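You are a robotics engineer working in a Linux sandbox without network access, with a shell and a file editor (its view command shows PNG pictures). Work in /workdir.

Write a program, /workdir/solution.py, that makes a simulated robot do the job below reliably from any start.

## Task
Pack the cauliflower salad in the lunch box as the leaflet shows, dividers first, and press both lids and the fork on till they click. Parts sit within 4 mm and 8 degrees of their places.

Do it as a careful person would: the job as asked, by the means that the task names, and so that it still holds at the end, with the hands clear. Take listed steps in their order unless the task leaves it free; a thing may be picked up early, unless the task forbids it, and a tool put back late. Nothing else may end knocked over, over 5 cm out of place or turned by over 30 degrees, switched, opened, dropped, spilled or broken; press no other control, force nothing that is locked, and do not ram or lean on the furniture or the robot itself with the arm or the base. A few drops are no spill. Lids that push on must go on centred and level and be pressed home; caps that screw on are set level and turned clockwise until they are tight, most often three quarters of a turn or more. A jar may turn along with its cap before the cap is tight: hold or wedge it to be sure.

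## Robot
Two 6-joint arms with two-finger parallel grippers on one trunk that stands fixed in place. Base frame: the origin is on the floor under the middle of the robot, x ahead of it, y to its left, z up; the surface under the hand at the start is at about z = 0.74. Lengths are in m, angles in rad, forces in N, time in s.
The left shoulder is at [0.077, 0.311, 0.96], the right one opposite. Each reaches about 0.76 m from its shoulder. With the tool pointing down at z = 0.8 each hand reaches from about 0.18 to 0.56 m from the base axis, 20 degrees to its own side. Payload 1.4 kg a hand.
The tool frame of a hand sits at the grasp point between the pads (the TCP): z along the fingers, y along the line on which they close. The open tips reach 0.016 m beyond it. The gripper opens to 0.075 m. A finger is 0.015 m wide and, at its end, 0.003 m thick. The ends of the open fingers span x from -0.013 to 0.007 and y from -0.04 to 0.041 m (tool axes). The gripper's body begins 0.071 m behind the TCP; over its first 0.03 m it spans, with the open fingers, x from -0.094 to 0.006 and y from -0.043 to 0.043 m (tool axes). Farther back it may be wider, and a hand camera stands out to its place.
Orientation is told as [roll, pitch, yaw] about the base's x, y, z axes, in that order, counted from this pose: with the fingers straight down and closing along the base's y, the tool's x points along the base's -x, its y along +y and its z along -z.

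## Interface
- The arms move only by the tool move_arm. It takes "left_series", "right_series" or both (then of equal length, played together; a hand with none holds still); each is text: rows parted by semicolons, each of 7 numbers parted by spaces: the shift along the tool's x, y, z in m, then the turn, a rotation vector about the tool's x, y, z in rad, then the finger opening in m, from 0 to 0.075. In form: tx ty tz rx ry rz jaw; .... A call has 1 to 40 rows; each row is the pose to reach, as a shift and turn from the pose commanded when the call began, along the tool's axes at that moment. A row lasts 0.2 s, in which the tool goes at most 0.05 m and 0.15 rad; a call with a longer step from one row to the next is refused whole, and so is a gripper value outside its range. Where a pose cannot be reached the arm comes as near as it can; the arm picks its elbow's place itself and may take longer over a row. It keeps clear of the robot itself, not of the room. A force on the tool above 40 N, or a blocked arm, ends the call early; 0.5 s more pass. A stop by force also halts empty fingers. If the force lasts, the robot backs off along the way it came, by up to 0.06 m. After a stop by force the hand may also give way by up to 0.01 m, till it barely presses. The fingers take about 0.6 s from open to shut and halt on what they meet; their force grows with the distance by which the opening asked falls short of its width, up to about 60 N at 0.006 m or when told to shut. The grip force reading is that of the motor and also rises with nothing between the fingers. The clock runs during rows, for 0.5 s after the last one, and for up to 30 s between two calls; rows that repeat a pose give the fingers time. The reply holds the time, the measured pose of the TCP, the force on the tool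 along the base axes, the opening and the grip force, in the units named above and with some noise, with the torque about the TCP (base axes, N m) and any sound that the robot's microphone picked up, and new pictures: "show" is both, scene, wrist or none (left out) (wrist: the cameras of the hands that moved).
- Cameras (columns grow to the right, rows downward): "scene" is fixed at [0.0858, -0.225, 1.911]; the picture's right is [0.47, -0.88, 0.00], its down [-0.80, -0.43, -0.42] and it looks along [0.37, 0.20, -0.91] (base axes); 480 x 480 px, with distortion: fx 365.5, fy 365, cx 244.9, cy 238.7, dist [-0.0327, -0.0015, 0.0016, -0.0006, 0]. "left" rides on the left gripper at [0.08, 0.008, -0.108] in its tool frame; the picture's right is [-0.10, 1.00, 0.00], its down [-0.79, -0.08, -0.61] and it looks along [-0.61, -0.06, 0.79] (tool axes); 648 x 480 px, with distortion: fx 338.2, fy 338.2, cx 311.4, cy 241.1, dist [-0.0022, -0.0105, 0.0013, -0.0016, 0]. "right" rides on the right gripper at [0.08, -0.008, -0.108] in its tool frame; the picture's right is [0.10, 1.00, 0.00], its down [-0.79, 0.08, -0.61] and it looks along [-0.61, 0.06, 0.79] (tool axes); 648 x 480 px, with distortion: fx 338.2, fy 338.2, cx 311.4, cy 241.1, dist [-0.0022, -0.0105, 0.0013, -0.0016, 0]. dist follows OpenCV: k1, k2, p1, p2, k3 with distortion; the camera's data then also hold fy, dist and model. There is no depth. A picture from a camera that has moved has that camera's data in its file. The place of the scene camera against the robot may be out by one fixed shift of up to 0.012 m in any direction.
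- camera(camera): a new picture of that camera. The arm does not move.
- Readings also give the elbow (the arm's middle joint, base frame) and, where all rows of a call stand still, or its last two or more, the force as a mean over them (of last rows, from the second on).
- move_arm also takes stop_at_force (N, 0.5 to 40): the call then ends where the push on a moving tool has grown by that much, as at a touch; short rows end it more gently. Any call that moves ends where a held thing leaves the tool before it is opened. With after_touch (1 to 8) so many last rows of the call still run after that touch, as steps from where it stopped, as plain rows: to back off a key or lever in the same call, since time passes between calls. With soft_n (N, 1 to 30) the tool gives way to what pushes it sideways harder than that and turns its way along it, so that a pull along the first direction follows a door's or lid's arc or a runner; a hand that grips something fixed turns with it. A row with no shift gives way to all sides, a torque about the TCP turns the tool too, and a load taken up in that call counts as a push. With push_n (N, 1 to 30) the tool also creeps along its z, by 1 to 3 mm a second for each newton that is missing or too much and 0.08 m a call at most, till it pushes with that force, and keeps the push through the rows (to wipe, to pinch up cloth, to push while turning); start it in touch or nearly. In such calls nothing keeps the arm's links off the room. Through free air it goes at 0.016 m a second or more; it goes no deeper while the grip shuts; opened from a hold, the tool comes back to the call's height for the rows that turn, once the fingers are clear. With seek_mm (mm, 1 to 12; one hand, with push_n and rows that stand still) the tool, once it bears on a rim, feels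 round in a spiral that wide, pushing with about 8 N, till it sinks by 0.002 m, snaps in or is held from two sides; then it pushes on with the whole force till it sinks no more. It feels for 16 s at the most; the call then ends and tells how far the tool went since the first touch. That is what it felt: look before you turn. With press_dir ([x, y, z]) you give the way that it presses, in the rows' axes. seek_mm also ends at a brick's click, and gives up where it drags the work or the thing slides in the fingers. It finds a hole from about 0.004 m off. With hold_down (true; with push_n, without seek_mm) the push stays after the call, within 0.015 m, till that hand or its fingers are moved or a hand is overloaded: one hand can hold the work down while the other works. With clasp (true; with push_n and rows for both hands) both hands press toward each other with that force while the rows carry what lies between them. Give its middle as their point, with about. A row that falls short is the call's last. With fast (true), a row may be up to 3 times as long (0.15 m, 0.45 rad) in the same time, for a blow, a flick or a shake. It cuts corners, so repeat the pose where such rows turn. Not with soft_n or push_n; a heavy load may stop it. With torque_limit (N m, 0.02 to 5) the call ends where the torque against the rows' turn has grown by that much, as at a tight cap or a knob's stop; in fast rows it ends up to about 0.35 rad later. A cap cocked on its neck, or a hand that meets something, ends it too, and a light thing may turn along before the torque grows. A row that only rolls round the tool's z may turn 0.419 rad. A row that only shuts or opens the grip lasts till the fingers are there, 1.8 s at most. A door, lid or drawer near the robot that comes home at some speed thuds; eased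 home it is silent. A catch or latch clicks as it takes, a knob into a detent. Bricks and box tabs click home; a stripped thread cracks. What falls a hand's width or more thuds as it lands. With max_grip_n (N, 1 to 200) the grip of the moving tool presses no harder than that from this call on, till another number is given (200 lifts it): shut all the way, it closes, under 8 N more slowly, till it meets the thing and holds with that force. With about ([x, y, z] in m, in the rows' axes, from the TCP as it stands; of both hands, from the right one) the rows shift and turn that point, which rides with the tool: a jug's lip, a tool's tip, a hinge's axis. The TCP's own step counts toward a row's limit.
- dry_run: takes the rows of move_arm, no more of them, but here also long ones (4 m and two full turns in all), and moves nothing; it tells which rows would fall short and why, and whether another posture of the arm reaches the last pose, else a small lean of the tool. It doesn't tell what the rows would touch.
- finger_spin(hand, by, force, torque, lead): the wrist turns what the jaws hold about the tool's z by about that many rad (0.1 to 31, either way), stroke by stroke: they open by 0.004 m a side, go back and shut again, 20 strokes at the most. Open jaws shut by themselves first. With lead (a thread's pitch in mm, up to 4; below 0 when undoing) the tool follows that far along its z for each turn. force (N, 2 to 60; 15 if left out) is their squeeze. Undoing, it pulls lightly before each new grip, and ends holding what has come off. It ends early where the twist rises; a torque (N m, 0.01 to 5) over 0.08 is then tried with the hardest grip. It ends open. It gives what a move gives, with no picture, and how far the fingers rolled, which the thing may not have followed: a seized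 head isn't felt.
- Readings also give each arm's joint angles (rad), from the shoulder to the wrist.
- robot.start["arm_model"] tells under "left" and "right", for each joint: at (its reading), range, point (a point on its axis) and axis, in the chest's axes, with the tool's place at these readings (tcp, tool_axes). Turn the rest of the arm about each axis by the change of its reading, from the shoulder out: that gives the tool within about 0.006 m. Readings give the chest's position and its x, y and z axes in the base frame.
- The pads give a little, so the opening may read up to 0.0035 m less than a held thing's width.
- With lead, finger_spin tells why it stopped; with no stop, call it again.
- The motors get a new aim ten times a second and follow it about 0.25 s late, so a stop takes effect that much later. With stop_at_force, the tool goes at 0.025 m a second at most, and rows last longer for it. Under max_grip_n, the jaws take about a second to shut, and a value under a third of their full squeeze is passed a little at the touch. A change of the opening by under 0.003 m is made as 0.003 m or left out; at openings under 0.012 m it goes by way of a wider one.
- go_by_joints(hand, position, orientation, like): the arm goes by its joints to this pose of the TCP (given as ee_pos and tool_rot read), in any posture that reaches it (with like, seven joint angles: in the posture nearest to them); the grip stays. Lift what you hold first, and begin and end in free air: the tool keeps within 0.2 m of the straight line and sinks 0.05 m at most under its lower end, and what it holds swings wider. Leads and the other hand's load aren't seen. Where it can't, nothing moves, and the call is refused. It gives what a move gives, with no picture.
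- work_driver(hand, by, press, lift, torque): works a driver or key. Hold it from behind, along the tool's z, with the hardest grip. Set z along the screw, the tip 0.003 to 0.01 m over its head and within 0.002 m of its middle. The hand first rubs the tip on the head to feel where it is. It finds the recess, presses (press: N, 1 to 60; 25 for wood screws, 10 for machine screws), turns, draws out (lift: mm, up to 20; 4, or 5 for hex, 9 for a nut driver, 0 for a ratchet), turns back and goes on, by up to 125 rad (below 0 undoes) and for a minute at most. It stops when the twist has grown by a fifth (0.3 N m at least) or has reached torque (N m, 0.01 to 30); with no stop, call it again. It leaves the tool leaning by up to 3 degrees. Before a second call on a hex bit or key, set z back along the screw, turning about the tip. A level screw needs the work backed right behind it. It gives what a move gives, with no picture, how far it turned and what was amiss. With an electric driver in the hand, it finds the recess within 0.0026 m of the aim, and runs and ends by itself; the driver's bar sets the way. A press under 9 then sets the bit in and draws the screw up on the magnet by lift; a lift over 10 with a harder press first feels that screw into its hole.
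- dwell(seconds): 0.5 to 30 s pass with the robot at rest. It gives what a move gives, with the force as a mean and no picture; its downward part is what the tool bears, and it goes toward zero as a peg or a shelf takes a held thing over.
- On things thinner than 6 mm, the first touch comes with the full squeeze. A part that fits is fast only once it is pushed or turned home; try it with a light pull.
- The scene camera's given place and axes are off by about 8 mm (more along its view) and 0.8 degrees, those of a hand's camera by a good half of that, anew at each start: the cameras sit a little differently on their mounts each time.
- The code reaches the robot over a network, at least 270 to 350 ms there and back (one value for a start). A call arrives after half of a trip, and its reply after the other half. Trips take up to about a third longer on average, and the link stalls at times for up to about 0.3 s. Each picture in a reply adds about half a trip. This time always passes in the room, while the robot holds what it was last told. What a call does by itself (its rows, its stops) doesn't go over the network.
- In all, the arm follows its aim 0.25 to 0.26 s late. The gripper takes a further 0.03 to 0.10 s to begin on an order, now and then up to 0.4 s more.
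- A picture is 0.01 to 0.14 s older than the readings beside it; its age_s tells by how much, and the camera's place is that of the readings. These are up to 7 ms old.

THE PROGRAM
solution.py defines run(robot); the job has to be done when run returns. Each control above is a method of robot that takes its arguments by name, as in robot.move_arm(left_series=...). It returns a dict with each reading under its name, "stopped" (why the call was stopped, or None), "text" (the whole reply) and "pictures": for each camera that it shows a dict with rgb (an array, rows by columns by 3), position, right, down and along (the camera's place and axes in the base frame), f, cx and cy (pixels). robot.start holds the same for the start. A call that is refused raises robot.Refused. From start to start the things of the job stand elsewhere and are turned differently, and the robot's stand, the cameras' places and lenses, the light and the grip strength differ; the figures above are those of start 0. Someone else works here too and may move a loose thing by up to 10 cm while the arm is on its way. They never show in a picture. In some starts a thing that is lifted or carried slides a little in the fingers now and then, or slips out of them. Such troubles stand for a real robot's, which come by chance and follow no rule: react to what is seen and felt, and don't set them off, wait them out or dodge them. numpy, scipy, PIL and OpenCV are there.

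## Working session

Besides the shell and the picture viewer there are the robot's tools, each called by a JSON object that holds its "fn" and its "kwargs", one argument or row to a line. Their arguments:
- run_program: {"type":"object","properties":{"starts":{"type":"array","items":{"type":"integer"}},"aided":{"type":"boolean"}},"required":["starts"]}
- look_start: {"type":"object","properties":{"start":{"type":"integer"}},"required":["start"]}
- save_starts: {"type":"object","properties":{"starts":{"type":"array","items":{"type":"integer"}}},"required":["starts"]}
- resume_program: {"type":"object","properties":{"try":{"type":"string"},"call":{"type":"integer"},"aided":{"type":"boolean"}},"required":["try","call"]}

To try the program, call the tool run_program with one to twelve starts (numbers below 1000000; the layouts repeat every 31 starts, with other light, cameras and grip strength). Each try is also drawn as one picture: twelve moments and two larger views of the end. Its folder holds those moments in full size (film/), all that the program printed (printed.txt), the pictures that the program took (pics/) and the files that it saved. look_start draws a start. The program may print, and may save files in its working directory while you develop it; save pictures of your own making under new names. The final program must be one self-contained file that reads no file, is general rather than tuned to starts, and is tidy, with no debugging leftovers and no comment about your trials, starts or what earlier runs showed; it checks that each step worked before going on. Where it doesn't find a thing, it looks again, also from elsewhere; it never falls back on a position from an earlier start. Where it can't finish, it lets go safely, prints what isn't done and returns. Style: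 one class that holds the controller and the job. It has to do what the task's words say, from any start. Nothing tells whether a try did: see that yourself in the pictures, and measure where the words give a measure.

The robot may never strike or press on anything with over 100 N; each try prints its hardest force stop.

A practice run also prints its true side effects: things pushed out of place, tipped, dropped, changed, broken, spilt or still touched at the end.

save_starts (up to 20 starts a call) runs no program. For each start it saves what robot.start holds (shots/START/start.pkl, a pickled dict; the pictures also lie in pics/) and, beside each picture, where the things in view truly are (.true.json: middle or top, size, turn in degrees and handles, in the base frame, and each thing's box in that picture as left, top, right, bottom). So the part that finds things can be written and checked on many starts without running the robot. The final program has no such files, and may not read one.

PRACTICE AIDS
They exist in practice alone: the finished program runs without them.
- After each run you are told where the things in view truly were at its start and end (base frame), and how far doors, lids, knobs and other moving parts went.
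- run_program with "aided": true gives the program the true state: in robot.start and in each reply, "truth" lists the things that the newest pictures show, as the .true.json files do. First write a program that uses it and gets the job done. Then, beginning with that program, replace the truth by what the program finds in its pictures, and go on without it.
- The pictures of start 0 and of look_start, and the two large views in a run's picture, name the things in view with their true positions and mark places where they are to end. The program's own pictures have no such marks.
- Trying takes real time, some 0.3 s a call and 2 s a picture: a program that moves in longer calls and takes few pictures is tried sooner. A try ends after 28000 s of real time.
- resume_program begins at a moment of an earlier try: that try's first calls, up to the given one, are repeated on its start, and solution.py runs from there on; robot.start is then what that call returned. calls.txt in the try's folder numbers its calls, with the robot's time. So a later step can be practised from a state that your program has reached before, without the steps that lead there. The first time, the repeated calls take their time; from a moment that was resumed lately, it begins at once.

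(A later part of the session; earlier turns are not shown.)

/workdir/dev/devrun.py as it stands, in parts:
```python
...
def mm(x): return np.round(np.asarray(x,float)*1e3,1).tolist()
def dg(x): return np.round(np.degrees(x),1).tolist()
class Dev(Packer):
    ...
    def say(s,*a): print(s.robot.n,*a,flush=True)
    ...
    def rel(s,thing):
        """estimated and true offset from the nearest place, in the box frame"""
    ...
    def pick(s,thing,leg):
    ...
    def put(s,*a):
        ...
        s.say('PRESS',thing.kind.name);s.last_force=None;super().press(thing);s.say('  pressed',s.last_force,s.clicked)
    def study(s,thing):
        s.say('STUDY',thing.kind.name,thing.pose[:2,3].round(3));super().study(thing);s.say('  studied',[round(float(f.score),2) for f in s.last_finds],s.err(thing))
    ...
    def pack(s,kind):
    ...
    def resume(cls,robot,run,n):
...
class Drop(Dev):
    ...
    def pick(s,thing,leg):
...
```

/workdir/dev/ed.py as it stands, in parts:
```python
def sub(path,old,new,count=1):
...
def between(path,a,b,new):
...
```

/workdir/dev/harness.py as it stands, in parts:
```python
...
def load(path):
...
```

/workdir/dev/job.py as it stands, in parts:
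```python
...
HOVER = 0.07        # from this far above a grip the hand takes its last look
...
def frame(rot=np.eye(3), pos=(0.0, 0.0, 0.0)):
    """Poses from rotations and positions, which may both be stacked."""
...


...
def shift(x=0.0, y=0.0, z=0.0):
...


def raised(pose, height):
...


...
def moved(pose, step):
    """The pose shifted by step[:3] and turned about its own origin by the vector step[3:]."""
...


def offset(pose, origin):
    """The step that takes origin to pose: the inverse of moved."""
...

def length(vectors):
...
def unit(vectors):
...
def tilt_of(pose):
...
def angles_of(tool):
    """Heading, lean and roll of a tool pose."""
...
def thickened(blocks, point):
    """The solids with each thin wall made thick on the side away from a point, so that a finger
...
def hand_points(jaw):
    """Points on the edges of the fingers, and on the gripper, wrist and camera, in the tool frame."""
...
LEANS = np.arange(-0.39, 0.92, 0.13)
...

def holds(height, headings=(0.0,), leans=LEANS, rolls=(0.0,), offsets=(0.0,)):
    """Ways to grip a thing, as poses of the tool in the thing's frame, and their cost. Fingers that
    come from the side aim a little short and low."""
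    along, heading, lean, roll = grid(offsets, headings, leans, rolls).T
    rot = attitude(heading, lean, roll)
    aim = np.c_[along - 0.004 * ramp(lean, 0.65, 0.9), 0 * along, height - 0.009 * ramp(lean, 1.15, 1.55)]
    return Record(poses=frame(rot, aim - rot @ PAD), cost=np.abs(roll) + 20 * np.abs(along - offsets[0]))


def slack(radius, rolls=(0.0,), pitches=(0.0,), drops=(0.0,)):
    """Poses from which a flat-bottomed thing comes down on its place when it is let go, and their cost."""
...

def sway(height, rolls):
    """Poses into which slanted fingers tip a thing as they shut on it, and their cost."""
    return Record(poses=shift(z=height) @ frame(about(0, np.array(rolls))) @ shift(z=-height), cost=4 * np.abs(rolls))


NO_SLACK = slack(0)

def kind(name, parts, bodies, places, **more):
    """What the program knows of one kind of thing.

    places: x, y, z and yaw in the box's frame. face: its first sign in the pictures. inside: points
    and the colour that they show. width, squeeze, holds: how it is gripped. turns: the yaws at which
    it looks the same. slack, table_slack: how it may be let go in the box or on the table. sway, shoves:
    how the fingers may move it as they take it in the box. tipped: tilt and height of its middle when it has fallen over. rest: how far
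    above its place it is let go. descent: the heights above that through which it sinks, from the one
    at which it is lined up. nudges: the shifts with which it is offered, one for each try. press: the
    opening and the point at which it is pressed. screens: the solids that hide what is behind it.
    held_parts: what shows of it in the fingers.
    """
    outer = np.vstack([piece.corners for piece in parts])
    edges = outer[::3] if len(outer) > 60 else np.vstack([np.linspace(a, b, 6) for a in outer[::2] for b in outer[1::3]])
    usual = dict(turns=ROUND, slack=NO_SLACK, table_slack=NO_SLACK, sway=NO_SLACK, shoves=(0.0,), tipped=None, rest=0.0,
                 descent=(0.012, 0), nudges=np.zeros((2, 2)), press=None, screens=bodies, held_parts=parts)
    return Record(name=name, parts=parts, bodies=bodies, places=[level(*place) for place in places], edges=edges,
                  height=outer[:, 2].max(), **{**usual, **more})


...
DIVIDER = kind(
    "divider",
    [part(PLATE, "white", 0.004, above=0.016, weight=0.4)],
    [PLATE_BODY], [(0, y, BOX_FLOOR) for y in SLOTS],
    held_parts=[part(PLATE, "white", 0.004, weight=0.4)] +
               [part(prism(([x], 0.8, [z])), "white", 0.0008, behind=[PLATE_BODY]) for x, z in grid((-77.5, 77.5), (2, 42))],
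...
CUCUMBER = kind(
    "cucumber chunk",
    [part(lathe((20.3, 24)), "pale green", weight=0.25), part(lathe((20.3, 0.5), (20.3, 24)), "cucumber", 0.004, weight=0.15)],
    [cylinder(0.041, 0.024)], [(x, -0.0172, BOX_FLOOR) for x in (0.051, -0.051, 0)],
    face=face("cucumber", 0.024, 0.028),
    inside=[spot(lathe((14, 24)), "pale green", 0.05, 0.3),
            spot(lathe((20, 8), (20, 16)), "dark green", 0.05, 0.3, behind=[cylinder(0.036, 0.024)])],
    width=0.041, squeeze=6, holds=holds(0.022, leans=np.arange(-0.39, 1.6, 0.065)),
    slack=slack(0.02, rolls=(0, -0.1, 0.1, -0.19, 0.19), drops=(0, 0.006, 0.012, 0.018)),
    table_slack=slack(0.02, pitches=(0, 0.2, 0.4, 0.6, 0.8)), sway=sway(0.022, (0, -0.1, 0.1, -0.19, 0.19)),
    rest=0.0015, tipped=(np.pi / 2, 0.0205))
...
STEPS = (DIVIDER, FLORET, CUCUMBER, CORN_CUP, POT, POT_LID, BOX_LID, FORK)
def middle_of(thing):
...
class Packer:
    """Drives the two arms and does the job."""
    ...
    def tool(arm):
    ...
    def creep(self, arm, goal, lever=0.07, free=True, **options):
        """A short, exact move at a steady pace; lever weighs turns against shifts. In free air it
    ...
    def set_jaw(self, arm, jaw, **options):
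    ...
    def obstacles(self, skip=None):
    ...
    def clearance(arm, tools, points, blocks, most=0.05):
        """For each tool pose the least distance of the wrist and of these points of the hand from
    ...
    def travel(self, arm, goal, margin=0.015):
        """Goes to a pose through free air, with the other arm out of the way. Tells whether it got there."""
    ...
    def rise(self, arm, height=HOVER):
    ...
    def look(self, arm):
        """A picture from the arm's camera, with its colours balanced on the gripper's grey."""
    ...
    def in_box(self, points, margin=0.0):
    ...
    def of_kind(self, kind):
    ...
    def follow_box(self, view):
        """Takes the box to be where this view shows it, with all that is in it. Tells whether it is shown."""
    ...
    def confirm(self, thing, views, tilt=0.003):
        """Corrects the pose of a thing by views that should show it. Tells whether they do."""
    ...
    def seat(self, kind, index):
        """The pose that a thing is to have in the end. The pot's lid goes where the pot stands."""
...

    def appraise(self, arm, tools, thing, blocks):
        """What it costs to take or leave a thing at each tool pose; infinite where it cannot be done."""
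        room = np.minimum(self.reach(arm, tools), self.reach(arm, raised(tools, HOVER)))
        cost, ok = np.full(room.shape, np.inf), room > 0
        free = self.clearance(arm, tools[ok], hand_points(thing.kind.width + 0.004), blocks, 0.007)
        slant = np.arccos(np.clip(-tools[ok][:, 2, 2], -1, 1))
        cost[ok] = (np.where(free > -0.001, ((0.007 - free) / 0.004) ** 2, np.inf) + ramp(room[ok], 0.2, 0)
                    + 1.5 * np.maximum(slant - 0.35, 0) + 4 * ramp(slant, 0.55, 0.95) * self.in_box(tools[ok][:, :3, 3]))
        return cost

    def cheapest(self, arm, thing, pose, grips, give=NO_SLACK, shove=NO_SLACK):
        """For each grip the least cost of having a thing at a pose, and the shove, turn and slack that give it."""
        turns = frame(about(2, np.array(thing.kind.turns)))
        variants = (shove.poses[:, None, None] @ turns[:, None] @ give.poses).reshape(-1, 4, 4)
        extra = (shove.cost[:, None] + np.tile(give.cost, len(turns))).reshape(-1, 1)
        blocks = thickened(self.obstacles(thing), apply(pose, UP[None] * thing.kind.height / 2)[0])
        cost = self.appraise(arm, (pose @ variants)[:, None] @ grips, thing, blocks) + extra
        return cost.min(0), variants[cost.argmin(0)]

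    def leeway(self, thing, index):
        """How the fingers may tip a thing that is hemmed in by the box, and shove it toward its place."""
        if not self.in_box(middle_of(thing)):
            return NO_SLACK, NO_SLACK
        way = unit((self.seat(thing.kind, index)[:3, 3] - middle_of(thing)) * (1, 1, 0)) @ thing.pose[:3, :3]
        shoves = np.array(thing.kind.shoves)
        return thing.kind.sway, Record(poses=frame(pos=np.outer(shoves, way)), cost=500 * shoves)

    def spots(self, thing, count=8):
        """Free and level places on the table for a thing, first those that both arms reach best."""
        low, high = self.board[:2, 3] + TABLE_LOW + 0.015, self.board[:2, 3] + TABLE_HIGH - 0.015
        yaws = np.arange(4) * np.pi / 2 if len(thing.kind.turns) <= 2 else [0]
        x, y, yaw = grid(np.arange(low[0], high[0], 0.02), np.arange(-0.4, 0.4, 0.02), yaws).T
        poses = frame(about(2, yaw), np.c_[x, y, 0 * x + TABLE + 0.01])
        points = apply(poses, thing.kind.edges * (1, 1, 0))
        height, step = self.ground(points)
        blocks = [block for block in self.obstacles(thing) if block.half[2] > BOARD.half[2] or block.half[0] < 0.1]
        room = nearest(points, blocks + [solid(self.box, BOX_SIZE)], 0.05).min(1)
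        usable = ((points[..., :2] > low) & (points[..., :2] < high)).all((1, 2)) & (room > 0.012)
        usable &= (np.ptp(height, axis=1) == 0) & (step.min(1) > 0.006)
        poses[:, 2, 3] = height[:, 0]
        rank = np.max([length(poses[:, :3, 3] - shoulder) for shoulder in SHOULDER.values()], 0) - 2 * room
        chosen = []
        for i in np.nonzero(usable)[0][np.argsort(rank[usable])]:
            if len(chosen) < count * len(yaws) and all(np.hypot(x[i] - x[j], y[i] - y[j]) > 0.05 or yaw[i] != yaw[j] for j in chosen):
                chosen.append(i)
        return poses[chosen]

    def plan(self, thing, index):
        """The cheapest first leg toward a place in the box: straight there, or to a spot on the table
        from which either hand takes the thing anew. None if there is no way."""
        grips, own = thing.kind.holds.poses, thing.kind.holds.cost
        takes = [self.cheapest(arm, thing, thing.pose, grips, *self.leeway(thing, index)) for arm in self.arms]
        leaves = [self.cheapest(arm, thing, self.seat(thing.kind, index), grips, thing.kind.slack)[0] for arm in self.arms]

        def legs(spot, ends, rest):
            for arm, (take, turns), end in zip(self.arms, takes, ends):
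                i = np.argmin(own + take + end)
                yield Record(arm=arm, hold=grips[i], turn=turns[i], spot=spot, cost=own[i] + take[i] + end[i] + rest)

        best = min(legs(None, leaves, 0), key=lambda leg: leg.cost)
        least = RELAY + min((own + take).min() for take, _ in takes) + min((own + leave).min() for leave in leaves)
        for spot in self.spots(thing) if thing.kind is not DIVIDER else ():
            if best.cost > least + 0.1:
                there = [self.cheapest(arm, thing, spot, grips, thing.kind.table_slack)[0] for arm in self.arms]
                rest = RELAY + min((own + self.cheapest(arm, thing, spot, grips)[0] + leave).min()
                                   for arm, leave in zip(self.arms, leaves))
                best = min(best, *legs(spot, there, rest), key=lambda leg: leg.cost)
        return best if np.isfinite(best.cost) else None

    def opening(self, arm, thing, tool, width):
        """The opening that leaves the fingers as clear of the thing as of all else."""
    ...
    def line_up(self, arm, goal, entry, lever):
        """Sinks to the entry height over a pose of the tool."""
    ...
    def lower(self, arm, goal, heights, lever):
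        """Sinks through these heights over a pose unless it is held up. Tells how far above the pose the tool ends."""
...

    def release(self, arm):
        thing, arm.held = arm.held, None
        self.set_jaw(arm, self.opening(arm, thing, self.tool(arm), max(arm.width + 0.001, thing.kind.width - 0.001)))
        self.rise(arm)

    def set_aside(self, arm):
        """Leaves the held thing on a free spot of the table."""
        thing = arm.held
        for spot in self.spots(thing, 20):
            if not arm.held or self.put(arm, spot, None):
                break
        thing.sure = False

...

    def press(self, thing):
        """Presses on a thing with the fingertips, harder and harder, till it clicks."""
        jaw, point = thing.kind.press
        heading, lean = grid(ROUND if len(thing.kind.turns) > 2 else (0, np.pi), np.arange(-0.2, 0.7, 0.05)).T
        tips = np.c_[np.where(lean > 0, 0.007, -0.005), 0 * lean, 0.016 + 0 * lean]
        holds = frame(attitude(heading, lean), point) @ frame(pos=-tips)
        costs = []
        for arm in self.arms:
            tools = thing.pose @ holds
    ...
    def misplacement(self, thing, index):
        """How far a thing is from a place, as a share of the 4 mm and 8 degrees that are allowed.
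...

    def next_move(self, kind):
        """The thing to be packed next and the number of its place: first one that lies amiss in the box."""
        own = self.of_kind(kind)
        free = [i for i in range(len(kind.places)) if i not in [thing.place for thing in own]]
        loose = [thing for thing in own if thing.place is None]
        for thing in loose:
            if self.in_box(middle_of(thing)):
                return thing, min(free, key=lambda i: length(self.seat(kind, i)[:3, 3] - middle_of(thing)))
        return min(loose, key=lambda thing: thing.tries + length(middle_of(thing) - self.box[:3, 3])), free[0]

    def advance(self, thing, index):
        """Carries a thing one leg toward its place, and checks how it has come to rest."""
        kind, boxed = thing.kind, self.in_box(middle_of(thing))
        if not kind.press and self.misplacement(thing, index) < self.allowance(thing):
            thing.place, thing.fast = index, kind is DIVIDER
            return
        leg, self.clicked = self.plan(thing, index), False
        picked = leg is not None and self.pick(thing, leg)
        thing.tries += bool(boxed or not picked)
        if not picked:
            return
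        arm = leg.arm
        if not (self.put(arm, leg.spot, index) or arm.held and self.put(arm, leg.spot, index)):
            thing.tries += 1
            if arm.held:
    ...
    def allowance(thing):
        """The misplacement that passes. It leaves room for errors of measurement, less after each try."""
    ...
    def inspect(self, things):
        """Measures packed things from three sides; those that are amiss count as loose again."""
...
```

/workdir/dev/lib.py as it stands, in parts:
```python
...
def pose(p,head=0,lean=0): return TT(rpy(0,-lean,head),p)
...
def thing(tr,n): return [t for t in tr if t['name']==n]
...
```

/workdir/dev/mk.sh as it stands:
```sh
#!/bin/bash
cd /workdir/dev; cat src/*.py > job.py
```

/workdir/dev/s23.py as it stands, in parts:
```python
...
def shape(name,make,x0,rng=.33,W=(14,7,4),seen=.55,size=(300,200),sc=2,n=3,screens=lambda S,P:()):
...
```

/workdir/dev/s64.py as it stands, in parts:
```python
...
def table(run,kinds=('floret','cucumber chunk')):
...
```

```bash
cd /workdir/dev && cat ed.py && cp -r src src_bak9 && cat > e_.py <<'E'
from ed import *
# no sway: slanted fingers leave a cucumber upright
between(C,'def sway(height, rolls):','NO_SLACK = slack(0)','')
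sub(C,'''def holds(height, headings=(0.0,), leans=LEANS, rolls=(0.0,), offsets=(0.0,)):''','''def holds(height, headings=(0.0,), leans=LEANS, rolls=(0.0,), offsets=(0.0,), roll_cost=1.0):''')
sub(C,'cost=np.abs(roll) + 20','cost=roll_cost * np.abs(roll) + 20')
sub(C,'''how it may be let go in the box or on the table. sway, shoves:
    how the fingers may move it as they take it in the box. tipped: tilt and height of its middle when it has fallen over. rest: how far
    above its place it is let go.''','''how it may be let go in the box or on the table. shoves:
    how far the fingers may move it as they take it in the box. pushes: poses in which the shut fingers
    can push it along. tipped: tilt and height of its middle when it has fallen over. rest: how far
    above its place it is let go.''')
sub(C,'table_slack=NO_SLACK, sway=NO_SLACK, shoves=(0.0,), tipped=None','table_slack=NO_SLACK, shoves=(0.0,), pushes=None, tipped=None')
sub(C,'holds=holds(0.022, leans=np.arange(-0.39, 1.6, 0.065)),','holds=holds(0.022, leans=np.arange(-0.39, 1.6, 0.065), rolls=(0, -0.19, 0.19), roll_cost=16),')
sub(C,'sway=sway(0.022, (0, -0.1, 0.1, -0.19, 0.19)),','pushes=holds(0.021, headings=np.radians(range(0, 360, 5))).poses,')
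sub(F,'''    def appraise(self, arm, tools, thing, blocks):
        """What it costs to take or leave a thing at each tool pose; infinite where it cannot be done."""''','''    def appraise(self, arm, tools, jaw, blocks):
        """What it costs to work at each tool pose with this opening; infinite where it cannot be done."""''')
sub(F,'hand_points(thing.kind.width + 0.004), blocks, 0.007)','hand_points(jaw), blocks, 0.007)')
sub(F,'[:, None] @ grips, thing, blocks) + extra','[:, None] @ grips, thing.kind.width + 0.004, blocks) + extra')
between(F,'    def leeway(self, thing, index):','    def spots(','''    def leeway(self, thing, index):
        """How the fingers may shove a thing that is hemmed in by the box toward its place."""
        way = unit((self.seat(thing.kind, index)[:3, 3] - middle_of(thing)) * (1, 1, 0)) @ thing.pose[:3, :3]
        shoves = np.array(thing.kind.shoves if self.in_box(middle_of(thing)) else [0.0])
        return Record(poses=frame(pos=np.outer(shoves, way)), cost=500 * shoves)

''')
sub(F,'grips, *self.leeway(thing, index))','grips, shove=self.leeway(thing, index))')
between(F,'    def release(self, arm):','    def set_aside(','''    def release(self, arm):
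        """Opens the fingers, wider if the thing is tilted and needs room to right itself, and lifts them."""
        thing, tool, arm.held = arm.held, self.tool(arm), None
        swing = 1.5 * thing.kind.height * abs(thing.pose[:2, 2] @ tool[:2, 1])
        self.set_jaw(arm, self.opening(arm, thing, tool, max(arm.width + 0.001, thing.kind.width - 0.001) + swing))
        self.rise(arm)

''')
sub(F,'    def press(self, thing):','''    def strokes(self, thing, index, pushes):
        """Where the shut fingers start and end to push a thing sideways toward its place, and by how much it then misses."""
        way, gap = pushes[..., :3, 1], (self.seat(thing.kind, index) - thing.pose)[:3, 3] * (1, 1, 0)
        along = (way @ gap)[..., None]
        touch = thing.pose[:3, 3] - np.sign(along) * (thing.kind.width / 2 + 0.005) * way
        start, end = (frame(pos=touch + shifted * way) @ pushes for shifted in (-0.004 * np.sign(along), along))
        return start, end, length(gap - along * way)

    def push(self, thing, index):
        """Pushes a thing that stands close to its place onto it. Tells whether there was a way to."""
        pushes, blocks = thing.kind.pushes, thickened(self.obstacles(thing), middle_of(thing))
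        start, end, miss = self.strokes(thing, index, pushes)
        costs = [self.appraise(arm, start, 0, blocks) + self.appraise(arm, end, 0, blocks)
                 + np.where(miss < 0.0025, 1000 * miss, np.inf) for arm in self.arms]
        side, best = np.unravel_index(np.argmin(costs), np.shape(costs))
        arm = self.arms[side]
        if not np.isfinite(costs[side][best]) or not self.travel(arm, raised(start[best], HOVER)):
            return False
        self.set_jaw(arm, 0)
        view = self.look(arm)
        if self.follow_box(view) and self.confirm(thing, [view]):
            start, end, _ = self.strokes(thing, index, pushes[best])
            self.line_up(arm, start, 0.02, 0.04)
            if self.lower(arm, start, (0.01, 0), 0.04) < 0.005:
                for share in (0.6, 1.0, 0.3):
                    self.creep(arm, moved(start, share * offset(end, start)), 0.04, free=False)
            self.rise(arm)
        return True

    def press(self, thing):''')
between(G,'    def next_move(self, kind):','    def advance(','''    def next_move(self, kind):
        """The thing to be packed next and the number of its place. What lies amiss in the box comes
        first, and places at the walls come before those in the middle."""
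        own = self.of_kind(kind)
        free = [i for i in range(len(kind.places)) if i not in [thing.place for thing in own]]
        loose = [thing for thing in own if thing.place is None]
        moves = [(thing, i) for thing in loose if self.in_box(middle_of(thing)) for i in free]
        if moves:
            return min(moves, key=lambda move: (kind.places[move[1]][0, 3] == 0,
                                                length(self.seat(kind, move[1])[:3, 3] - middle_of(move[0]))))
        return min(loose, key=lambda thing: thing.tries + length(middle_of(thing) - self.box[:3, 3])), free[0]

''')
sub(G,'''        if not kind.press and self.misplacement(thing, index) < self.allowance(thing):
            thing.place, thing.fast = index, kind is DIVIDER
            return
''','''        amiss = self.misplacement(thing, index)
        if not kind.press and amiss < self.allowance(thing):
            thing.place, thing.fast = index, kind is DIVIDER
            return
        if kind.pushes is not None and amiss < 4 and tilt_of(thing.pose) < 0.06 and thing.tries < 4 and self.push(thing, index):
            thing.place, thing.tries = index, thing.tries + 1
            self.inspect([thing])
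            return
''')
E
python e_.py && ./mk.sh && grep -n "sway" job.py; sed -n '/^def slack/,/^def kind/p' job.py
```

```text
def sub(path,old,new,count=1):
    s=open(path).read();assert s.count(old)>=1,(path,old);open(path,'w').write(s.replace(old,new,count))
def between(path,a,b,new):
    s=open(path).read();i=s.index(a);j=s.index(b,i+1) if b else len(s);open(path,'w').write(s[:i]+new+s[j:])
A,B,C,D,E,F,G=['/workdir/dev/src/'+n+'.py' for n in('a_base','b_pics','c_things','d_ctrl','e_find','f_plan','g_job')]
def slack(radius, rolls=(0.0,), pitches=(0.0,), drops=(0.0,)):
    """Poses from which a flat-bottomed thing comes down on its place when it is let go, and their cost."""
    roll, pitch, drop = grid(rolls, pitches, drops).T
    edge = frame(pos=radius * unit(np.c_[pitch, -roll, 0 * roll]))
    tilt = frame(about(1, pitch) @ about(0, roll))
    return Record(poses=frame(pos=np.outer(drop, UP)) @ edge @ tilt @ inverse(edge),
                  cost=4 * np.hypot(roll, pitch) + 90 * drop)


NO_SLACK = slack(0)


def kind(name, parts, bodies, places, **more):
```

```bash
cd /workdir && grep -n "def push\|def strokes\|def release\|def leeway" dev/job.py && cat > dev/s81.py <<'E'
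import sys,resource; sys.path.insert(0,'/workdir/dev')
from devrun import *
p=Packer.__new__(Packer); p.__dict__.update(pickle.load(open('/workdir/runs/028_start37/ck514.pkl','rb')))
for t in p.things: t.kind=[k for k in STEPS if k.name==t.kind.name][0]
c=[t for t in p.of_kind(CUCUMBER) if p.in_box(middle_of(t))][0]
for t in p.of_kind(CUCUMBER):
    t0=time.time();leg=p.plan(t,0 if t is c else 1)
    print('plan',t.pose[:2,3].round(3),leg and (leg.arm.side,round(leg.cost,2),np.round(dg(angles_of(t.pose@leg.turn@leg.hold))),leg.spot is None),'t%.1f'%(time.time()-t0),resource.getrusage(0).ru_maxrss//1024,'MB')
for idx in (0,1):
  sx=1 if idx==0 else -1
  for d in ((-3,0),(-5,0),(-5,2),(-4,3.5),(-10,-4),(0,4),(3.5,0),(6,0)):
    c.pose=p.seat(CUCUMBER,idx)@shift(sx*d[0]/1e3,d[1]/1e3)
    pushes,blocks=CUCUMBER.pushes,thickened(p.obstacles(c),middle_of(c))
    start,end,miss=p.strokes(c,idx,pushes)
    costs=[p.appraise(a,start,0,blocks)+p.appraise(a,end,0,blocks)+np.where(miss<.0025,1000*miss,np.inf) for a in p.arms]
    s,b=np.unravel_index(np.argmin(costs),np.shape(costs))
    leg=p.plan(c,idx)
    print(idx,d,'push',p.arms[s].side,'%.1f'%costs[s][b],np.round(dg(angles_of(start[b]))),'miss',mm(miss[b]),'| grip',leg and (leg.arm.side,round(leg.cost,1),np.round(dg(angles_of(c.pose@leg.turn@leg.hold))).tolist(),leg.spot is None))
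E
OMP_NUM_THREADS=1 python dev/s81.py
```

```text
1380:    def leeway(self, thing, index):
1564:    def release(self, arm):
1589:    def strokes(self, thing, index, pushes):
1597:    def push(self, thing, index):
plan [0.41  0.469] ('left', np.float64(2.69), array([ 90., -19.,  -0.]), False) t4.8 446 MB
plan [ 0.546 -0.043] ('right', np.float64(4.37), array([76., 22., -1.]), True) t1.7 446 MB
plan [0.344 0.079] ('right', np.float64(1.12), array([30., 15., -0.]), True) t3.2 446 MB
0 (-3, 0) push right 0.2 [90. 22.  0.] miss 0.0 | grip ('right', np.float64(5.7), [91.0, 22.0, -11.0], True)
0 (-5, 0) push right 0.2 [90. 22.  0.] miss 0.1 | grip ('right', np.float64(4.9), [91.0, 22.0, -11.0], True)
0 (-5, 2) push right 1.7 [80. 30.  0.] miss 1.0 | grip ('right', np.float64(4.7), [76.0, 26.0, 0.0], True)
0 (-4, 3.5) push right 5.7 [75. 30. -0.] miss 2.3 | grip ('right', np.float64(5.4), [76.0, 30.0, 0.0], True)
0 (-10, -4) push left 11.2 [-65.  37.   0.] miss 0.5 | grip ('right', np.float64(5.0), [91.0, 19.0, -11.0], True)
0 (0, 4) push left inf [  0. -22.   0.] miss 0.1 | grip ('right', np.float64(7.7), [91.0, 19.0, -11.0], True)
0 (3.5, 0) push left inf [  0. -22.   0.] miss 3.5 | grip None
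0 (6, 0) push left inf [  0. -22.   0.] miss 6.0 | grip None
1 (-3, 0) push right 0.1 [90. 15.  0.] miss 0.0 | grip ('right', np.float64(6.4), [91.0, 26.0, 11.0], True)
1 (-5, 0) push right 0.2 [90. 15.  0.] miss 0.1 | grip ('right', np.float64(4.3), [91.0, 15.0, 0.0], True)
1 (-5, 2) push right 1.2 [-75.   7.   0.] miss 0.7 | grip ('right', np.float64(4.3), [91.0, 15.0, 0.0], True)
1 (-4, 3.5) push right 3.6 [-70.  -0.   0.] miss 2.0 | grip ('right', np.float64(5.4), [106.0, 30.0, 0.0], True)
1 (-10, -4) push right 2.4 [80.  7.  0.] miss 2.1 | grip ('right', np.float64(1.9), [91.0, 15.0, 0.0], True)
1 (0, 4) push left inf [  0. -22.   0.] miss 0.1 | grip ('right', np.float64(8.3), [91.0, 19.0, 11.0], True)
1 (3.5, 0) push left inf [  0. -22.   0.] miss 3.5 | grip None
1 (6, 0) push left inf [  0. -22.   0.] miss 6.0 | grip None
```

```bash
cd /workdir/dev && cat > e_.py <<'E'
from ed import *
sub(F,'''        free = self.clearance(arm, tools[ok], hand_points(jaw), blocks, 0.007)
''','''        free = np.concatenate([self.clearance(arm, batch, hand_points(jaw), blocks, 0.007)
                               for batch in np.array_split(tools[ok], 1 + ok.sum() // 1000)])
''')
sub('/workdir/dev/devrun.py','''    def study(s,thing):''','''    def push(s,thing,index):
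        s.say('PUSH',s.rel(thing));r=super().push(thing,index)
        if not r: s.say('  NO PUSH')
        return r
    def study(s,thing):''')
E
python e_.py && ./mk.sh && cd .. && OMP_NUM_THREADS=1 python dev/s81.py | head -4 && cat > solution.py <<'E'
import sys; sys.path.insert(0,'/workdir/dev')
from devrun import *
class T(Dev):
    off=None
    def seat(s,kind,index):
        P=super().seat(kind,index)
        return P if s.off is None else P@shift(*s.off)
def run(robot):
    p=T.resume(robot,'028_start37',467)
    for idx,offs in ((0,[(-6,0),(-5,2),(-9,-1.5)]),(1,[(6,0),(5,-2)])):
        t,i=p.next_move(CUCUMBER);assert i==idx
        while t.place is None:
            if not t.sure: p.study(t)
            else: p.advance(t,idx)
        for o in offs:
            p.say('=== displace',o);p.off=np.array(o)/1e3;t.place=None;t.tries=0
            leg=p.plan(t,idx)
            if leg and p.pick(t,leg): p.put(leg.arm,leg.spot,idx)
            p.off=None;p.study(t);p.say('   now',p.rel(t))
            for _ in range(4):
                if t.place is None:
                    if not t.sure: p.study(t)
                    else: p.advance(t,idx)
    p.pack(CUCUMBER)
E
```

```text
plan [0.41  0.469] ('left', np.float64(2.69), array([ 90., -19.,  -0.]), False) t2.8 121 MB
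plan [ 0.546 -0.043] ('right', np.float64(4.37), array([76., 22., -1.]), True) t1.2 122 MB
plan [0.344 0.079] ('right', np.float64(1.12), array([30., 15., -0.]), True) t1.9 122 MB
0 (-3, 0) push right 0.2 [90. 22.  0.] miss 0.0 | grip ('right', np.float64(5.7), [91.0, 22.0, -11.0], True)
```

{"fn": "resume_program", "kwargs": {
  "try": "028_start37",
  "call": 467,
  "aided": true
}}

```text
start 37: the program crashed; ended at 7198 s after 2162 calls; force stops 0; side effects: none; picture: runs/029_start37/film.png
truly, at the start (base frame, m): lunch box middle [0.503, -0.028, 0.765], turned -90.0 degrees; divider middle [0.37, -0.288, 0.767], turned -106.0 degrees; divider middle [0.412, -0.3, 0.767], turned -106.0 degrees; raw floret middle [0.519, 0.147, 0.757], turned 176.0 degrees; raw floret middle [0.523, 0.408, 0.765], turned -91.0 degrees; raw floret middle [0.624, 0.383, 0.765], turned 4.0 degrees; raw floret middle [0.333, 0.22, 0.757], turned -58.0 degrees; raw floret middle [0.556, 0.481, 0.757], turned -166.0 degrees; raw floret middle [0.341, 0.153, 0.757], turned -92.0 degrees; cucumber chunk middle [0.41, 0.467, 0.752], turned 3.0 degrees; cucumber chunk middle [0.61, 0.302, 0.76], turned -89.0 degrees; cucumber chunk middle [0.677, 0.253, 0.758], turned 116.0 degrees; sweet corn cup middle [0.417, 0.142, 0.759], turned -59.0 degrees; dressing pot middle [0.365, 0.296, 0.758], turned -157.0 degrees; dressing pot lid middle [0.365, 0.373, 0.746], turned 2.0 degrees; lunch box lid middle [0.555, -0.399, 0.754], turned -94.0 degrees
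truly, at the end (base frame, m): lunch box middle [0.503, -0.016, 0.765], turned -92.0 degrees; divider middle [0.501, -0.062, 0.766], turned 178.0 degrees; divider middle [0.503, -0.005, 0.766], turned 178.0 degrees; raw floret middle [0.554, 0.073, 0.761], turned -156.0 degrees; raw floret middle [0.463, 0.074, 0.761], turned -151.0 degrees; raw floret middle [0.621, 0.379, 0.765], turned 5.0 degrees; raw floret middle [0.551, 0.029, 0.761], turned -17.0 degrees; raw floret middle [0.473, 0.016, 0.762], turned 114.0 degrees; raw floret middle [0.331, 0.087, 0.757], turned 10.0 degrees; cucumber chunk middle [0.447, -0.034, 0.756], turned -124.0 degrees; cucumber chunk middle [0.553, -0.034, 0.756], turned -123.0 degrees; cucumber chunk middle [0.677, 0.253, 0.758], turned 116.0 degrees; sweet corn cup middle [0.417, 0.142, 0.759], turned -59.0 degrees; dressing pot middle [0.365, 0.296, 0.758], turned -157.0 degrees; dressing pot lid middle [0.365, 0.373, 0.746], turned 2.0 degrees; lunch box lid middle [0.555, -0.399, 0.754], turned -94.0 degrees
unsure ['cucumber chunk']
2569 SURVEY
2589   admit [('cucumb', 0.9), ('cucumb', 0.62), ('cucumb', 0.87), ('corn c', 0.95), ('corn c', 0.17), ('dressi', 0.99), ('dressi', 0.2), ('dressi', 0.29), ('dressi', 0.21), ('dressi', 0.87), ('lunch ', 0.95), ('lunch ', 0.2), ('lunch ', 0.31), ('lunch ', 0.22), ('fork', 0.83), ('fork', 0.26), ('fork', 0.27)] [('lunch box lid', 'e[1.6, -1.2, -0.7] t0/0'), ('dressing pot', 'e[-0.8, 0.1, 0.3] t0/0'), ('corn cup', 'e[-0.5, -2.1, -0.4] t0/0'), ('cucumber chunk', 'e[3.2, 0.6, -4.1] t10/10'), ('dressing pot lid', 'e[-0.5, 0.6, -0.2] t0/0'), ('fork', '')]
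2589   admit [('cucumb', 0.2), ('cucumb', 0.46)] []
2609   admit [('cucumb', 0.6), ('cucumb', 0.74), ('cucumb', 0.19), ('cucumb', 0.64), ('corn c', 0.96), ('dressi', 0.98), ('dressi', 0.22), ('dressi', 0.19), ('dressi', 0.67), ('lunch ', 0.98), ('lunch ', 0.3), ('lunch ', 0.22), ('lunch ', 0.21), ('lunch ', 0.18), ('fork', 0.77), ('fork', 0.2), ('fork', 0.29)] [('lunch box lid', 'e[1.0, -2.0, -0.4] t0/0'), ('dressing pot', 'e[-0.6, -1.0, 1.6] t0/0'), ('corn cup', 'e[0.6, -0.7, -0.5] t0/0'), ('fork', ''), ('cucumber chunk', 'e[-1.4, 1.2, -1.6] t12/10'), ('dressing pot lid', 'e[0.3, 0.5, 0.6] t0/0')]
2609   admit [('cucumb', 0.63)] []
2629   admit [('cucumb', 0.43), ('cucumb', 0.83), ('cucumb', 0.75), ('corn c', 0.97), ('dressi', 1.0), ('dressi', 0.2), ('dressi', 0.46), ('dressi', 0.22), ('dressi', 1.0), ('lunch ', 0.95), ('lunch ', 0.16), ('lunch ', 0.16), ('lunch ', 0.19), ('fork', 0.86), ('fork', 0.26), ('fork', 0.21)] [('lunch box lid', 'e[0.2, -5.8, 0.2] t0/0'), ('dressing pot', 'e[-1.5, -0.2, 0.3] t0/0'), ('dressing pot lid', 'e[-1.6, 1.1, -0.3] t0/0'), ('corn cup', 'e[0.3, -1.7, -2.7] t0/0'), ('fork', ''), ('cucumber chunk', 'e[3.3, -0.7, -4.9] t9/10')]
2629   admit [('cucumb', 0.2)] []
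2629   missing [('cucumber chunk', 1)] unsure ['cucumber chunk']
Traceback (most recent call last):
  File "solution.py", line 24, in run
    p.pack(CUCUMBER)
    ~~~~~~^^^^^^^^^^
  File "/workdir/dev/devrun.py", line 80, in pack
    s.save();super().pack(kind);s.say('DONE',kind.name)
             ~~~~~~~~~~~~^^^^^^
  File "/workdir/dev/job.py", line 1742, in pack
    raise RuntimeError(f"a {kind.name} is not in its place")
RuntimeError: a cucumber chunk is not in its place
```

```bash
cd /workdir && cut -c1-200 runs/029_start37/printed.txt | head -150
```

```text
467 PICK cucumber chunk [0.611 0.303] left cost2.2 direct
469   confirm cucumber 1 sc0.00 seen0.00 d [0.0, 0.0, 0.0] e[0.6, 0.7, -2.0] t0/0
469   PICK FAILED w 0.8
469 STUDY cucumber chunk [0.611 0.303]
   ! 474 move_arm ['left hand out of reach, approached as far as the arm can: row 3 (row 3: joint 4 at its end (1 is at the shoulder); short by 0.022 m and 0.052 rad)']
478   studied [0.93] e[-1.8, -0.7, 0.3] t0/0
478 PICK cucumber chunk [0.608 0.301] left cost2.2 direct
480   confirm cucumber 1 sc0.85 seen1.00 d [2.3, 3.0, 0.8] e[0.5, 2.4, 1.1] t0/0
491   down [3.0, 0.1, 0.9] [0.7, -0.9, 0.5] att [-45.0, 30.0, 0.0] F [-11.0, -1.0, 1.0]
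495   grip sc0.11 seen0.66 w 40.0 d [0.2, -0.0, 0.2] [-0.0, -0.0, 0.0] e[-0.4, -1.1, 3.9] t10/10
514   down [0.5, -0.4, 3.1] [-0.5, 0.0, 0.3] att [-83.0, 29.0, 12.0] F [-0.0, 0.0, 2.0]
516   let go est[-2.4, -1.3, 6.5] t10 F [0.0, 0.0, 3.0]
519   confirm cucumber 1 sc0.86 seen0.65 d [-1.3, 0.3, 0.5] est[-1.3, 0.3, 0.5] t0 TRUE[-1.4, -0.3, -0.0] t0
519 === displace (-6, 0)
519 PICK cucumber chunk [ 0.551 -0.036] right cost5.3 direct
522   confirm cucumber 1 sc0.92 seen0.69 d [-0.1, -1.1, 0.1] est[-1.4, -0.8, 0.6] t0 TRUE[-1.4, -0.2, -0.0] t0
531   down [1.1, 0.6, 0.5] [-0.3, -1.0, -0.0] att [88.0, 19.0, -11.0] F [-5.0, -4.0, 2.0]
535   grip sc0.69 seen0.79 w 41.7 d [1.4, -0.3, 1.4] [-0.0, -0.1, 0.0] e[-0.8, -0.6, 0.2] t0/1
546   down [2.7, 1.3, 3.2] [0.3, -0.7, -0.0] att [88.0, 18.0, -11.0] F [9.0, 5.0, -2.0]
550   let go est[-5.5, 0.3, 9.2] t0 F [2.0, 1.0, -3.0]
552 STUDY cucumber chunk [ 0.546 -0.036]
558   studied [0.63, 0.01, 0.1, 0.12, 0.08, 0.02, 0.07, 0.29, 0.01] e[-0.7, -1.5, 0.3] t0/0
558    now est[-5.5, 0.4, 0.2] t0 TRUE[-5.4, 0.7, -0.0] t0
558 PUSH est[-5.5, 0.4, 0.2] t0 TRUE[-5.4, 0.7, -0.0] t0
561   confirm cucumber 1 sc0.92 seen0.69 d [0.1, -0.2, 0.2] est[-5.4, 0.2, 0.4] t0 TRUE[-5.4, 0.7, -0.0] t0
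569   down [-0.7, -0.1, 1.4] [0.7, -0.3, 0.2] att [85.0, 22.0, 0.0] F [-3.0, -2.0, 2.0]
573 INSPECT 1
579   confirm cucumber 3 sc0.87 seen0.90 d [4.7, -0.0, -0.2] est[-0.9, 0.4, 0.2] t0 TRUE[-0.4, 0.9, -0.0] t0
579 === displace (-5, 2)
579 PICK cucumber chunk [ 0.551 -0.036] right cost5.9 direct
581   confirm cucumber 1 sc0.92 seen0.69 d [0.2, -0.1, 0.1] est[-0.7, 0.4, 0.3] t0 TRUE[-0.5, 0.7, -0.0] t0
589   down [-1.6, -0.8, -1.5] [-0.8, 0.0, 0.1] att [88.0, 22.0, -11.0] F [-3.0, -2.0, 2.0]
   ! 591 move_arm ['stopped in row 10 (right hand): the held thing left the tool; the commanded pose is now the measured one']
593   PICK FAILED w 0.0
593 STUDY cucumber chunk [ 0.551 -0.034]
599   studied [0.33, 0.0, 0.0, 0.05, 0.11, 0.08, 0.0, 0.0, 0.13, 0.0] e[-0.7, -1.5, 0.5] t0/0
599    now est[1.3, 1.4, -0.1] t0 TRUE[1.6, 2.0, -0.0] t0
599 === displace (-9, -1.5)
599 PICK cucumber chunk [ 0.553 -0.034] right cost7.1 direct
601   confirm cucumber 1 sc0.91 seen0.74 d [-0.1, -0.2, 0.4] est[1.3, 1.3, 0.3] t0 TRUE[1.5, 1.9, -0.0] t0
609   down [-0.3, -0.2, -1.0] [-0.6, -0.3, -0.0] att [88.0, 18.0, -11.0] F [-7.0, -4.0, 2.0]
613   grip sc0.69 seen0.77 w 41.7 d [-0.3, -0.3, 0.3] [-0.0, -0.3, 0.0] e[-1.6, -1.3, -0.0] t0/1
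623   down [-1.9, -0.5, -1.7] [-0.1, -0.0, 0.2] att [88.0, 18.0, -11.0] F [-0.0, -1.0, 4.0]
627   let go est[-10.6, -2.1, -0.4] t0 F [-0.0, -0.0, 4.0]
629 STUDY cucumber chunk [ 0.543 -0.037]
635   studied [0.55, 0.0, 0.15, 0.12, 0.09, 0.05, 0.04, 0.24, 0.0] e[-1.6, -0.7, 0.4] t0/0
635    now est[-10.1, -1.4, 0.0] t0 TRUE[-9.4, -1.6, -0.0] t0
635 PUSH est[-10.1, -1.4, 0.0] t0 TRUE[-9.4, -1.6, -0.0] t0
638   confirm cucumber 1 sc0.92 seen0.64 d [-0.0, -0.1, 0.2] est[-10.1, -1.4, 0.2] t0 TRUE[-9.4, -1.5, -0.0] t0
644   down [0.7, 0.6, -0.9] [0.2, -0.2, -0.3] att [90.0, 22.0, 0.0] F [-6.0, -3.0, 1.0]
648 INSPECT 1
654   confirm cucumber 3 sc0.85 seen0.87 d [9.4, 1.0, -0.1] est[-0.9, -0.1, 0.1] t0 TRUE[-0.5, 0.7, -0.0] t0
654 PICK cucumber chunk [0.41  0.469] left cost2.7 [0.39 0.04]
657   confirm cucumber 1 sc0.95 seen1.00 d [-2.0, -0.6, 1.0] e[-1.8, 1.2, 0.4] t0/0
667   down [-0.9, 0.3, -1.2] [0.1, 0.5, -0.1] att [90.0, -19.0, -0.0] F [-1.0, -1.0, 2.0]
672   grip sc0.66 seen0.69 w 39.8 d [0.8, -0.1, -0.4] [-0.0, -0.4, -0.0] e[-1.2, -0.3, 1.2] t0/1
680   down [-2.2, 1.8, 0.3] [-0.3, 0.7, -0.6] att [-135.0, -19.0, -0.0] F [-2.0, 3.0, 4.0]
683   confirm cucumber 1 sc0.81 seen1.00 d [-2.3, 1.5, 0.6] e[-1.1, 0.5, 0.6] t0/0
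683 PICK cucumber chunk [0.385 0.041] right cost1.2 direct
687   confirm cucumber 1 sc0.92 seen1.00 d [-0.7, -0.6, 0.4] e[-1.9, -0.2, 1.0] t0/0
694   down [-0.9, -0.8, 0.1] [0.2, 0.2, -0.3] att [-15.0, 15.0, -0.0] F [4.0, 5.0, -2.0]
698   grip sc0.81 seen0.71 w 40.0 d [-0.1, 0.2, 0.2] [0.0, 0.1, -0.0] e[-2.0, -2.0, -0.3] t11/10
709   down [0.8, 0.2, 2.2] [0.3, 0.0, -0.3] att [85.0, 14.0, 12.0] F [-1.0, 0.0, 2.0]
712   let go est[2.5, -0.2, 3.9] t11 F [10.0, 6.0, -1.0]
715   confirm cucumber 1 sc0.89 seen0.75 d [1.1, -0.2, 0.5] est[1.1, -0.2, 0.5] t0 TRUE[0.5, 0.6, -0.0] t0
715 === displace (6, 0)
715 PICK cucumber chunk [ 0.45  -0.033] right cost5.4 direct
717   confirm cucumber 1 sc0.85 seen0.72 d [0.1, -0.3, 0.4] est[1.2, -0.5, 0.9] t0 TRUE[0.5, 0.6, -0.0] t0
724   down [-0.5, -0.2, 0.1] [0.8, 0.9, 0.0] att [88.0, 19.0, 11.0] F [1.0, 1.0, 2.0]
728   grip sc0.72 seen0.82 w 41.7 d [1.0, 0.6, 1.6] [0.0, 0.2, -0.0] e[-0.8, -3.1, 0.7] t1/1
   ! 730 move_arm ['stopped in row 9 (right hand): the held thing left the tool; the commanded pose is now the measured one']
733   PUT FAILED
733 STUDY cucumber chunk [ 0.451 -0.035]
739   admit [('cucumb', 0.64), ('cucumb', 0.25)] []
739   admit [('cucumb', 0.22), ('cucumb', 0.77), ('cucumb', 0.16)] []
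739 SURVEY
759   admit [('cucumb', 0.87), ('cucumb', 0.28), ('cucumb', 0.67), ('cucumb', 0.86), ('cucumb', 0.25), ('corn c', 0.93), ('corn c', 0.15), ('dressi', 0.97), ('dressi', 0.21), ('dressi', 0.32), ('dress
759   admit [('cucumb', 0.17), ('cucumb', 0.53)] []
779   admit [('cucumb', 0.64), ('cucumb', 0.86), ('cucumb', 0.26), ('cucumb', 0.78), ('corn c', 0.95), ('corn c', 0.17), ('dressi', 0.95), ('dressi', 0.18), ('dressi', 0.19), ('dressi', 0.68), ('lunch
779   admit [('cucumb', 0.24), ('cucumb', 0.57)] []
799   admit [('cucumb', 0.24), ('cucumb', 0.85), ('cucumb', 0.79), ('corn c', 0.9), ('dressi', 0.99), ('dressi', 0.34), ('dressi', 0.45), ('dressi', 0.22), ('dressi', 0.98), ('lunch ', 0.94), ('lunch 
799   admit [('cucumb', 0.21)] []
799   missing [('cucumber chunk', 1)] unsure ['cucumber chunk']
799   studied [0.0, 0.0] e[6.1, -0.6, 32.7] t0/0
799    now est[2.0, -2.7, 31.4] t0 TRUE[-4.4, -2.5, -0.0] t0
799 STUDY cucumber chunk [ 0.453 -0.035]
805   admit [('cucumb', 0.64), ('cucumb', 0.26)] []
805   admit [('cucumb', 0.26), ('cucumb', 0.78), ('cucumb', 0.19)] []
805 SURVEY
825   admit [('cucumb', 0.86), ('cucumb', 0.69), ('cucumb', 0.85), ('corn c', 0.94), ('dressi', 0.98), ('dressi', 0.21), ('dressi', 0.37), ('dressi', 0.19), ('dressi', 0.87), ('lunch ', 0.95), ('lunch
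825   admit [('cucumb', 0.44)] []
845   admit [('cucumb', 0.64), ('cucumb', 0.82), ('cucumb', 0.52), ('corn c', 0.95), ('corn c', 0.17), ('dressi', 0.96), ('dressi', 0.26), ('dressi', 0.67), ('lunch ', 0.98), ('lunch ', 0.23), ('lunch
845   admit [('cucumb', 0.17), ('cucumb', 0.61)] []
865   admit [('cucumb', 0.31), ('cucumb', 0.15), ('cucumb', 0.79), ('cucumb', 0.75), ('cucumb', 0.44), ('corn c', 0.88), ('dressi', 1.0), ('dressi', 0.28), ('dressi', 0.46), ('dressi', 0.18), ('dressi
865   admit [('cucumb', 0.23)] []
865   missing [('cucumber chunk', 1)] unsure ['cucumber chunk']
865   studied [0.0, 0.0] e[6.1, -0.6, 32.7] t0/0
865 STUDY cucumber chunk [ 0.453 -0.035]
871   admit [('cucumb', 0.71), ('cucumb', 0.24)] []
871   admit [('cucumb', 0.22), ('cucumb', 0.72)] []
871 SURVEY
891   admit [('cucumb', 0.87), ('cucumb', 0.53), ('cucumb', 0.88), ('corn c', 0.96), ('dressi', 0.98), ('dressi', 0.2), ('dressi', 0.33), ('dressi', 0.19), ('dressi', 0.89), ('lunch ', 0.96), ('lunch 
891   admit [('cucumb', 0.44)] []
911   admit [('cucumb', 0.63), ('cucumb', 0.89), ('cucumb', 0.17), ('cucumb', 0.81), ('corn c', 0.94), ('corn c', 0.17), ('dressi', 0.95), ('dressi', 0.27), ('dressi', 0.18), ('dressi', 0.19), ('dress
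911   admit [('cucumb', 0.16), ('cucumb', 0.58)] []
931   admit [('cucumb', 0.18), ('cucumb', 0.43), ('cucumb', 0.86), ('cucumb', 0.8), ('cucumb', 0.53), ('corn c', 0.89), ('dressi', 1.0), ('dressi', 0.35), ('dressi', 0.21), ('dressi', 0.39), ('dressi'
931   admit [('cucumb', 0.17), ('cucumb', 0.33)] []
931   missing [('cucumber chunk', 1)] unsure ['cucumber chunk']
931   studied [0.0, 0.0] e[6.1, -0.6, 32.7] t0/0
931 STUDY cucumber chunk [ 0.453 -0.035]
937   admit [('cucumb', 0.74), ('cucumb', 0.2)] []
937   admit [('cucumb', 0.18), ('cucumb', 0.71), ('cucumb', 0.19)] []
937 SURVEY
957   admit [('cucumb', 0.87), ('cucumb', 0.81), ('cucumb', 0.85), ('corn c', 0.94), ('dressi', 0.98), ('dressi', 0.22), ('dressi', 0.36), ('dressi', 0.19), ('dressi', 0.89), ('lunch ', 0.89), ('lunch
957   admit [('cucumb', 0.57)] []
977   admit [('cucumb', 0.58), ('cucumb', 0.66), ('cucumb', 0.44), ('corn c', 0.89), ('corn c', 0.17), ('dressi', 0.93), ('dressi', 0.29), ('dressi', 0.2), ('dressi', 0.69), ('lunch ', 0.97), ('lunch 
977   admit [('cucumb', 0.52)] []
997   admit [('cucumb', 0.28), ('cucumb', 0.86), ('cucumb', 0.77), ('corn c', 0.9), ('corn c', 0.16), ('dressi', 0.97), ('dressi', 0.31), ('dressi', 0.45), ('dressi', 0.21), ('dressi', 0.99), ('lunch 
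997   admit [('cucumb', 0.17)] []
997   missing [('cucumber chunk', 1)] unsure ['cucumber chunk']
997   studied [0.0, 0.0] e[6.1, -0.6, 32.7] t0/0
997 STUDY cucumber chunk [ 0.453 -0.035]
1003   studied [0.32, 0.02, 0.0, 0.05, 0.13, 0.02, 0.0, 0.0, 0.01, 0.0] e[-0.7, -0.1, 0.1] t0/0
1003 === displace (5, -2)
1003 NO PLAN cucumber chunk [ 0.446 -0.034  0.744] 0.0
1003 STUDY cucumber chunk [ 0.446 -0.034]
1009   admit [('cucumb', 0.23), ('cucumb', 0.17)] []
1009   admit [('cucumb', 0.17), ('cucumb', 0.25)] []
1009 SURVEY
1029   admit [('cucumb', 0.86), ('cucumb', 0.82), ('cucumb', 0.86), ('corn c', 0.94), ('corn c', 0.15), ('dressi', 0.96), ('dressi', 0.2), ('dressi', 0.33), ('dressi', 0.18), ('dressi', 0.89), ('lunch
1029   admit [('cucumb', 0.53)] []
1049   admit [('cucumb', 0.53), ('cucumb', 0.89), ('cucumb', 0.76), ('corn c', 0.95), ('dressi', 0.95), ('dressi', 0.21), ('dressi', 0.68), ('lunch ', 0.98), ('lunch ', 0.25), ('lunch ', 0.2), ('lunch
1049   admit [('cucumb', 0.16), ('cucumb', 0.55)] []
1069   admit [('cucumb', 0.35), ('cucumb', 0.85), ('cucumb', 0.82), ('corn c', 0.89), ('dressi', 0.98), ('dressi', 0.27), ('dressi', 0.41), ('dressi', 0.23), ('dressi', 0.99), ('lunch ', 0.96), ('lunc
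1069   admit [('cucumb', 0.24)] []
1069   missing [('cucumber chunk', 1)] unsure ['cucumber chunk']
1069   studied [0.0, 0.0] e[-0.7, -0.1, 0.1] t0/0
1069    now est[-4.1, -2.1, 0.4] t0 TRUE[-4.4, -2.6, -0.0] t0
1069 PUSH est[-4.1, -2.1, 0.4] t0 TRUE[-4.4, -2.6, -0.0] t0
1069   NO PUSH
1069 NO PLAN cucumber chunk [ 0.446 -0.034  0.744] 0.0
1069 PUSH est[-4.1, -2.1, 0.4] t0 TRUE[-4.4, -2.6, -0.0] t0
1069   NO PUSH
1069 NO PLAN cucumber chunk [ 0.446 -0.034  0.744] 0.0
1069 PUSH est[-4.1, -2.1, 0.4] t0 TRUE[-4.4, -2.6, -0.0] t0
1069   NO PUSH
1069 NO PLAN cucumber chunk [ 0.446 -0.034  0.744] 0.0
1069 PUSH est[-4.1, -2.1, 0.4] t0 TRUE[-4.4, -2.6, -0.0] t0
1069   NO PUSH
1069 NO PLAN cucumber chunk [ 0.446 -0.034  0.744] 0.0
```

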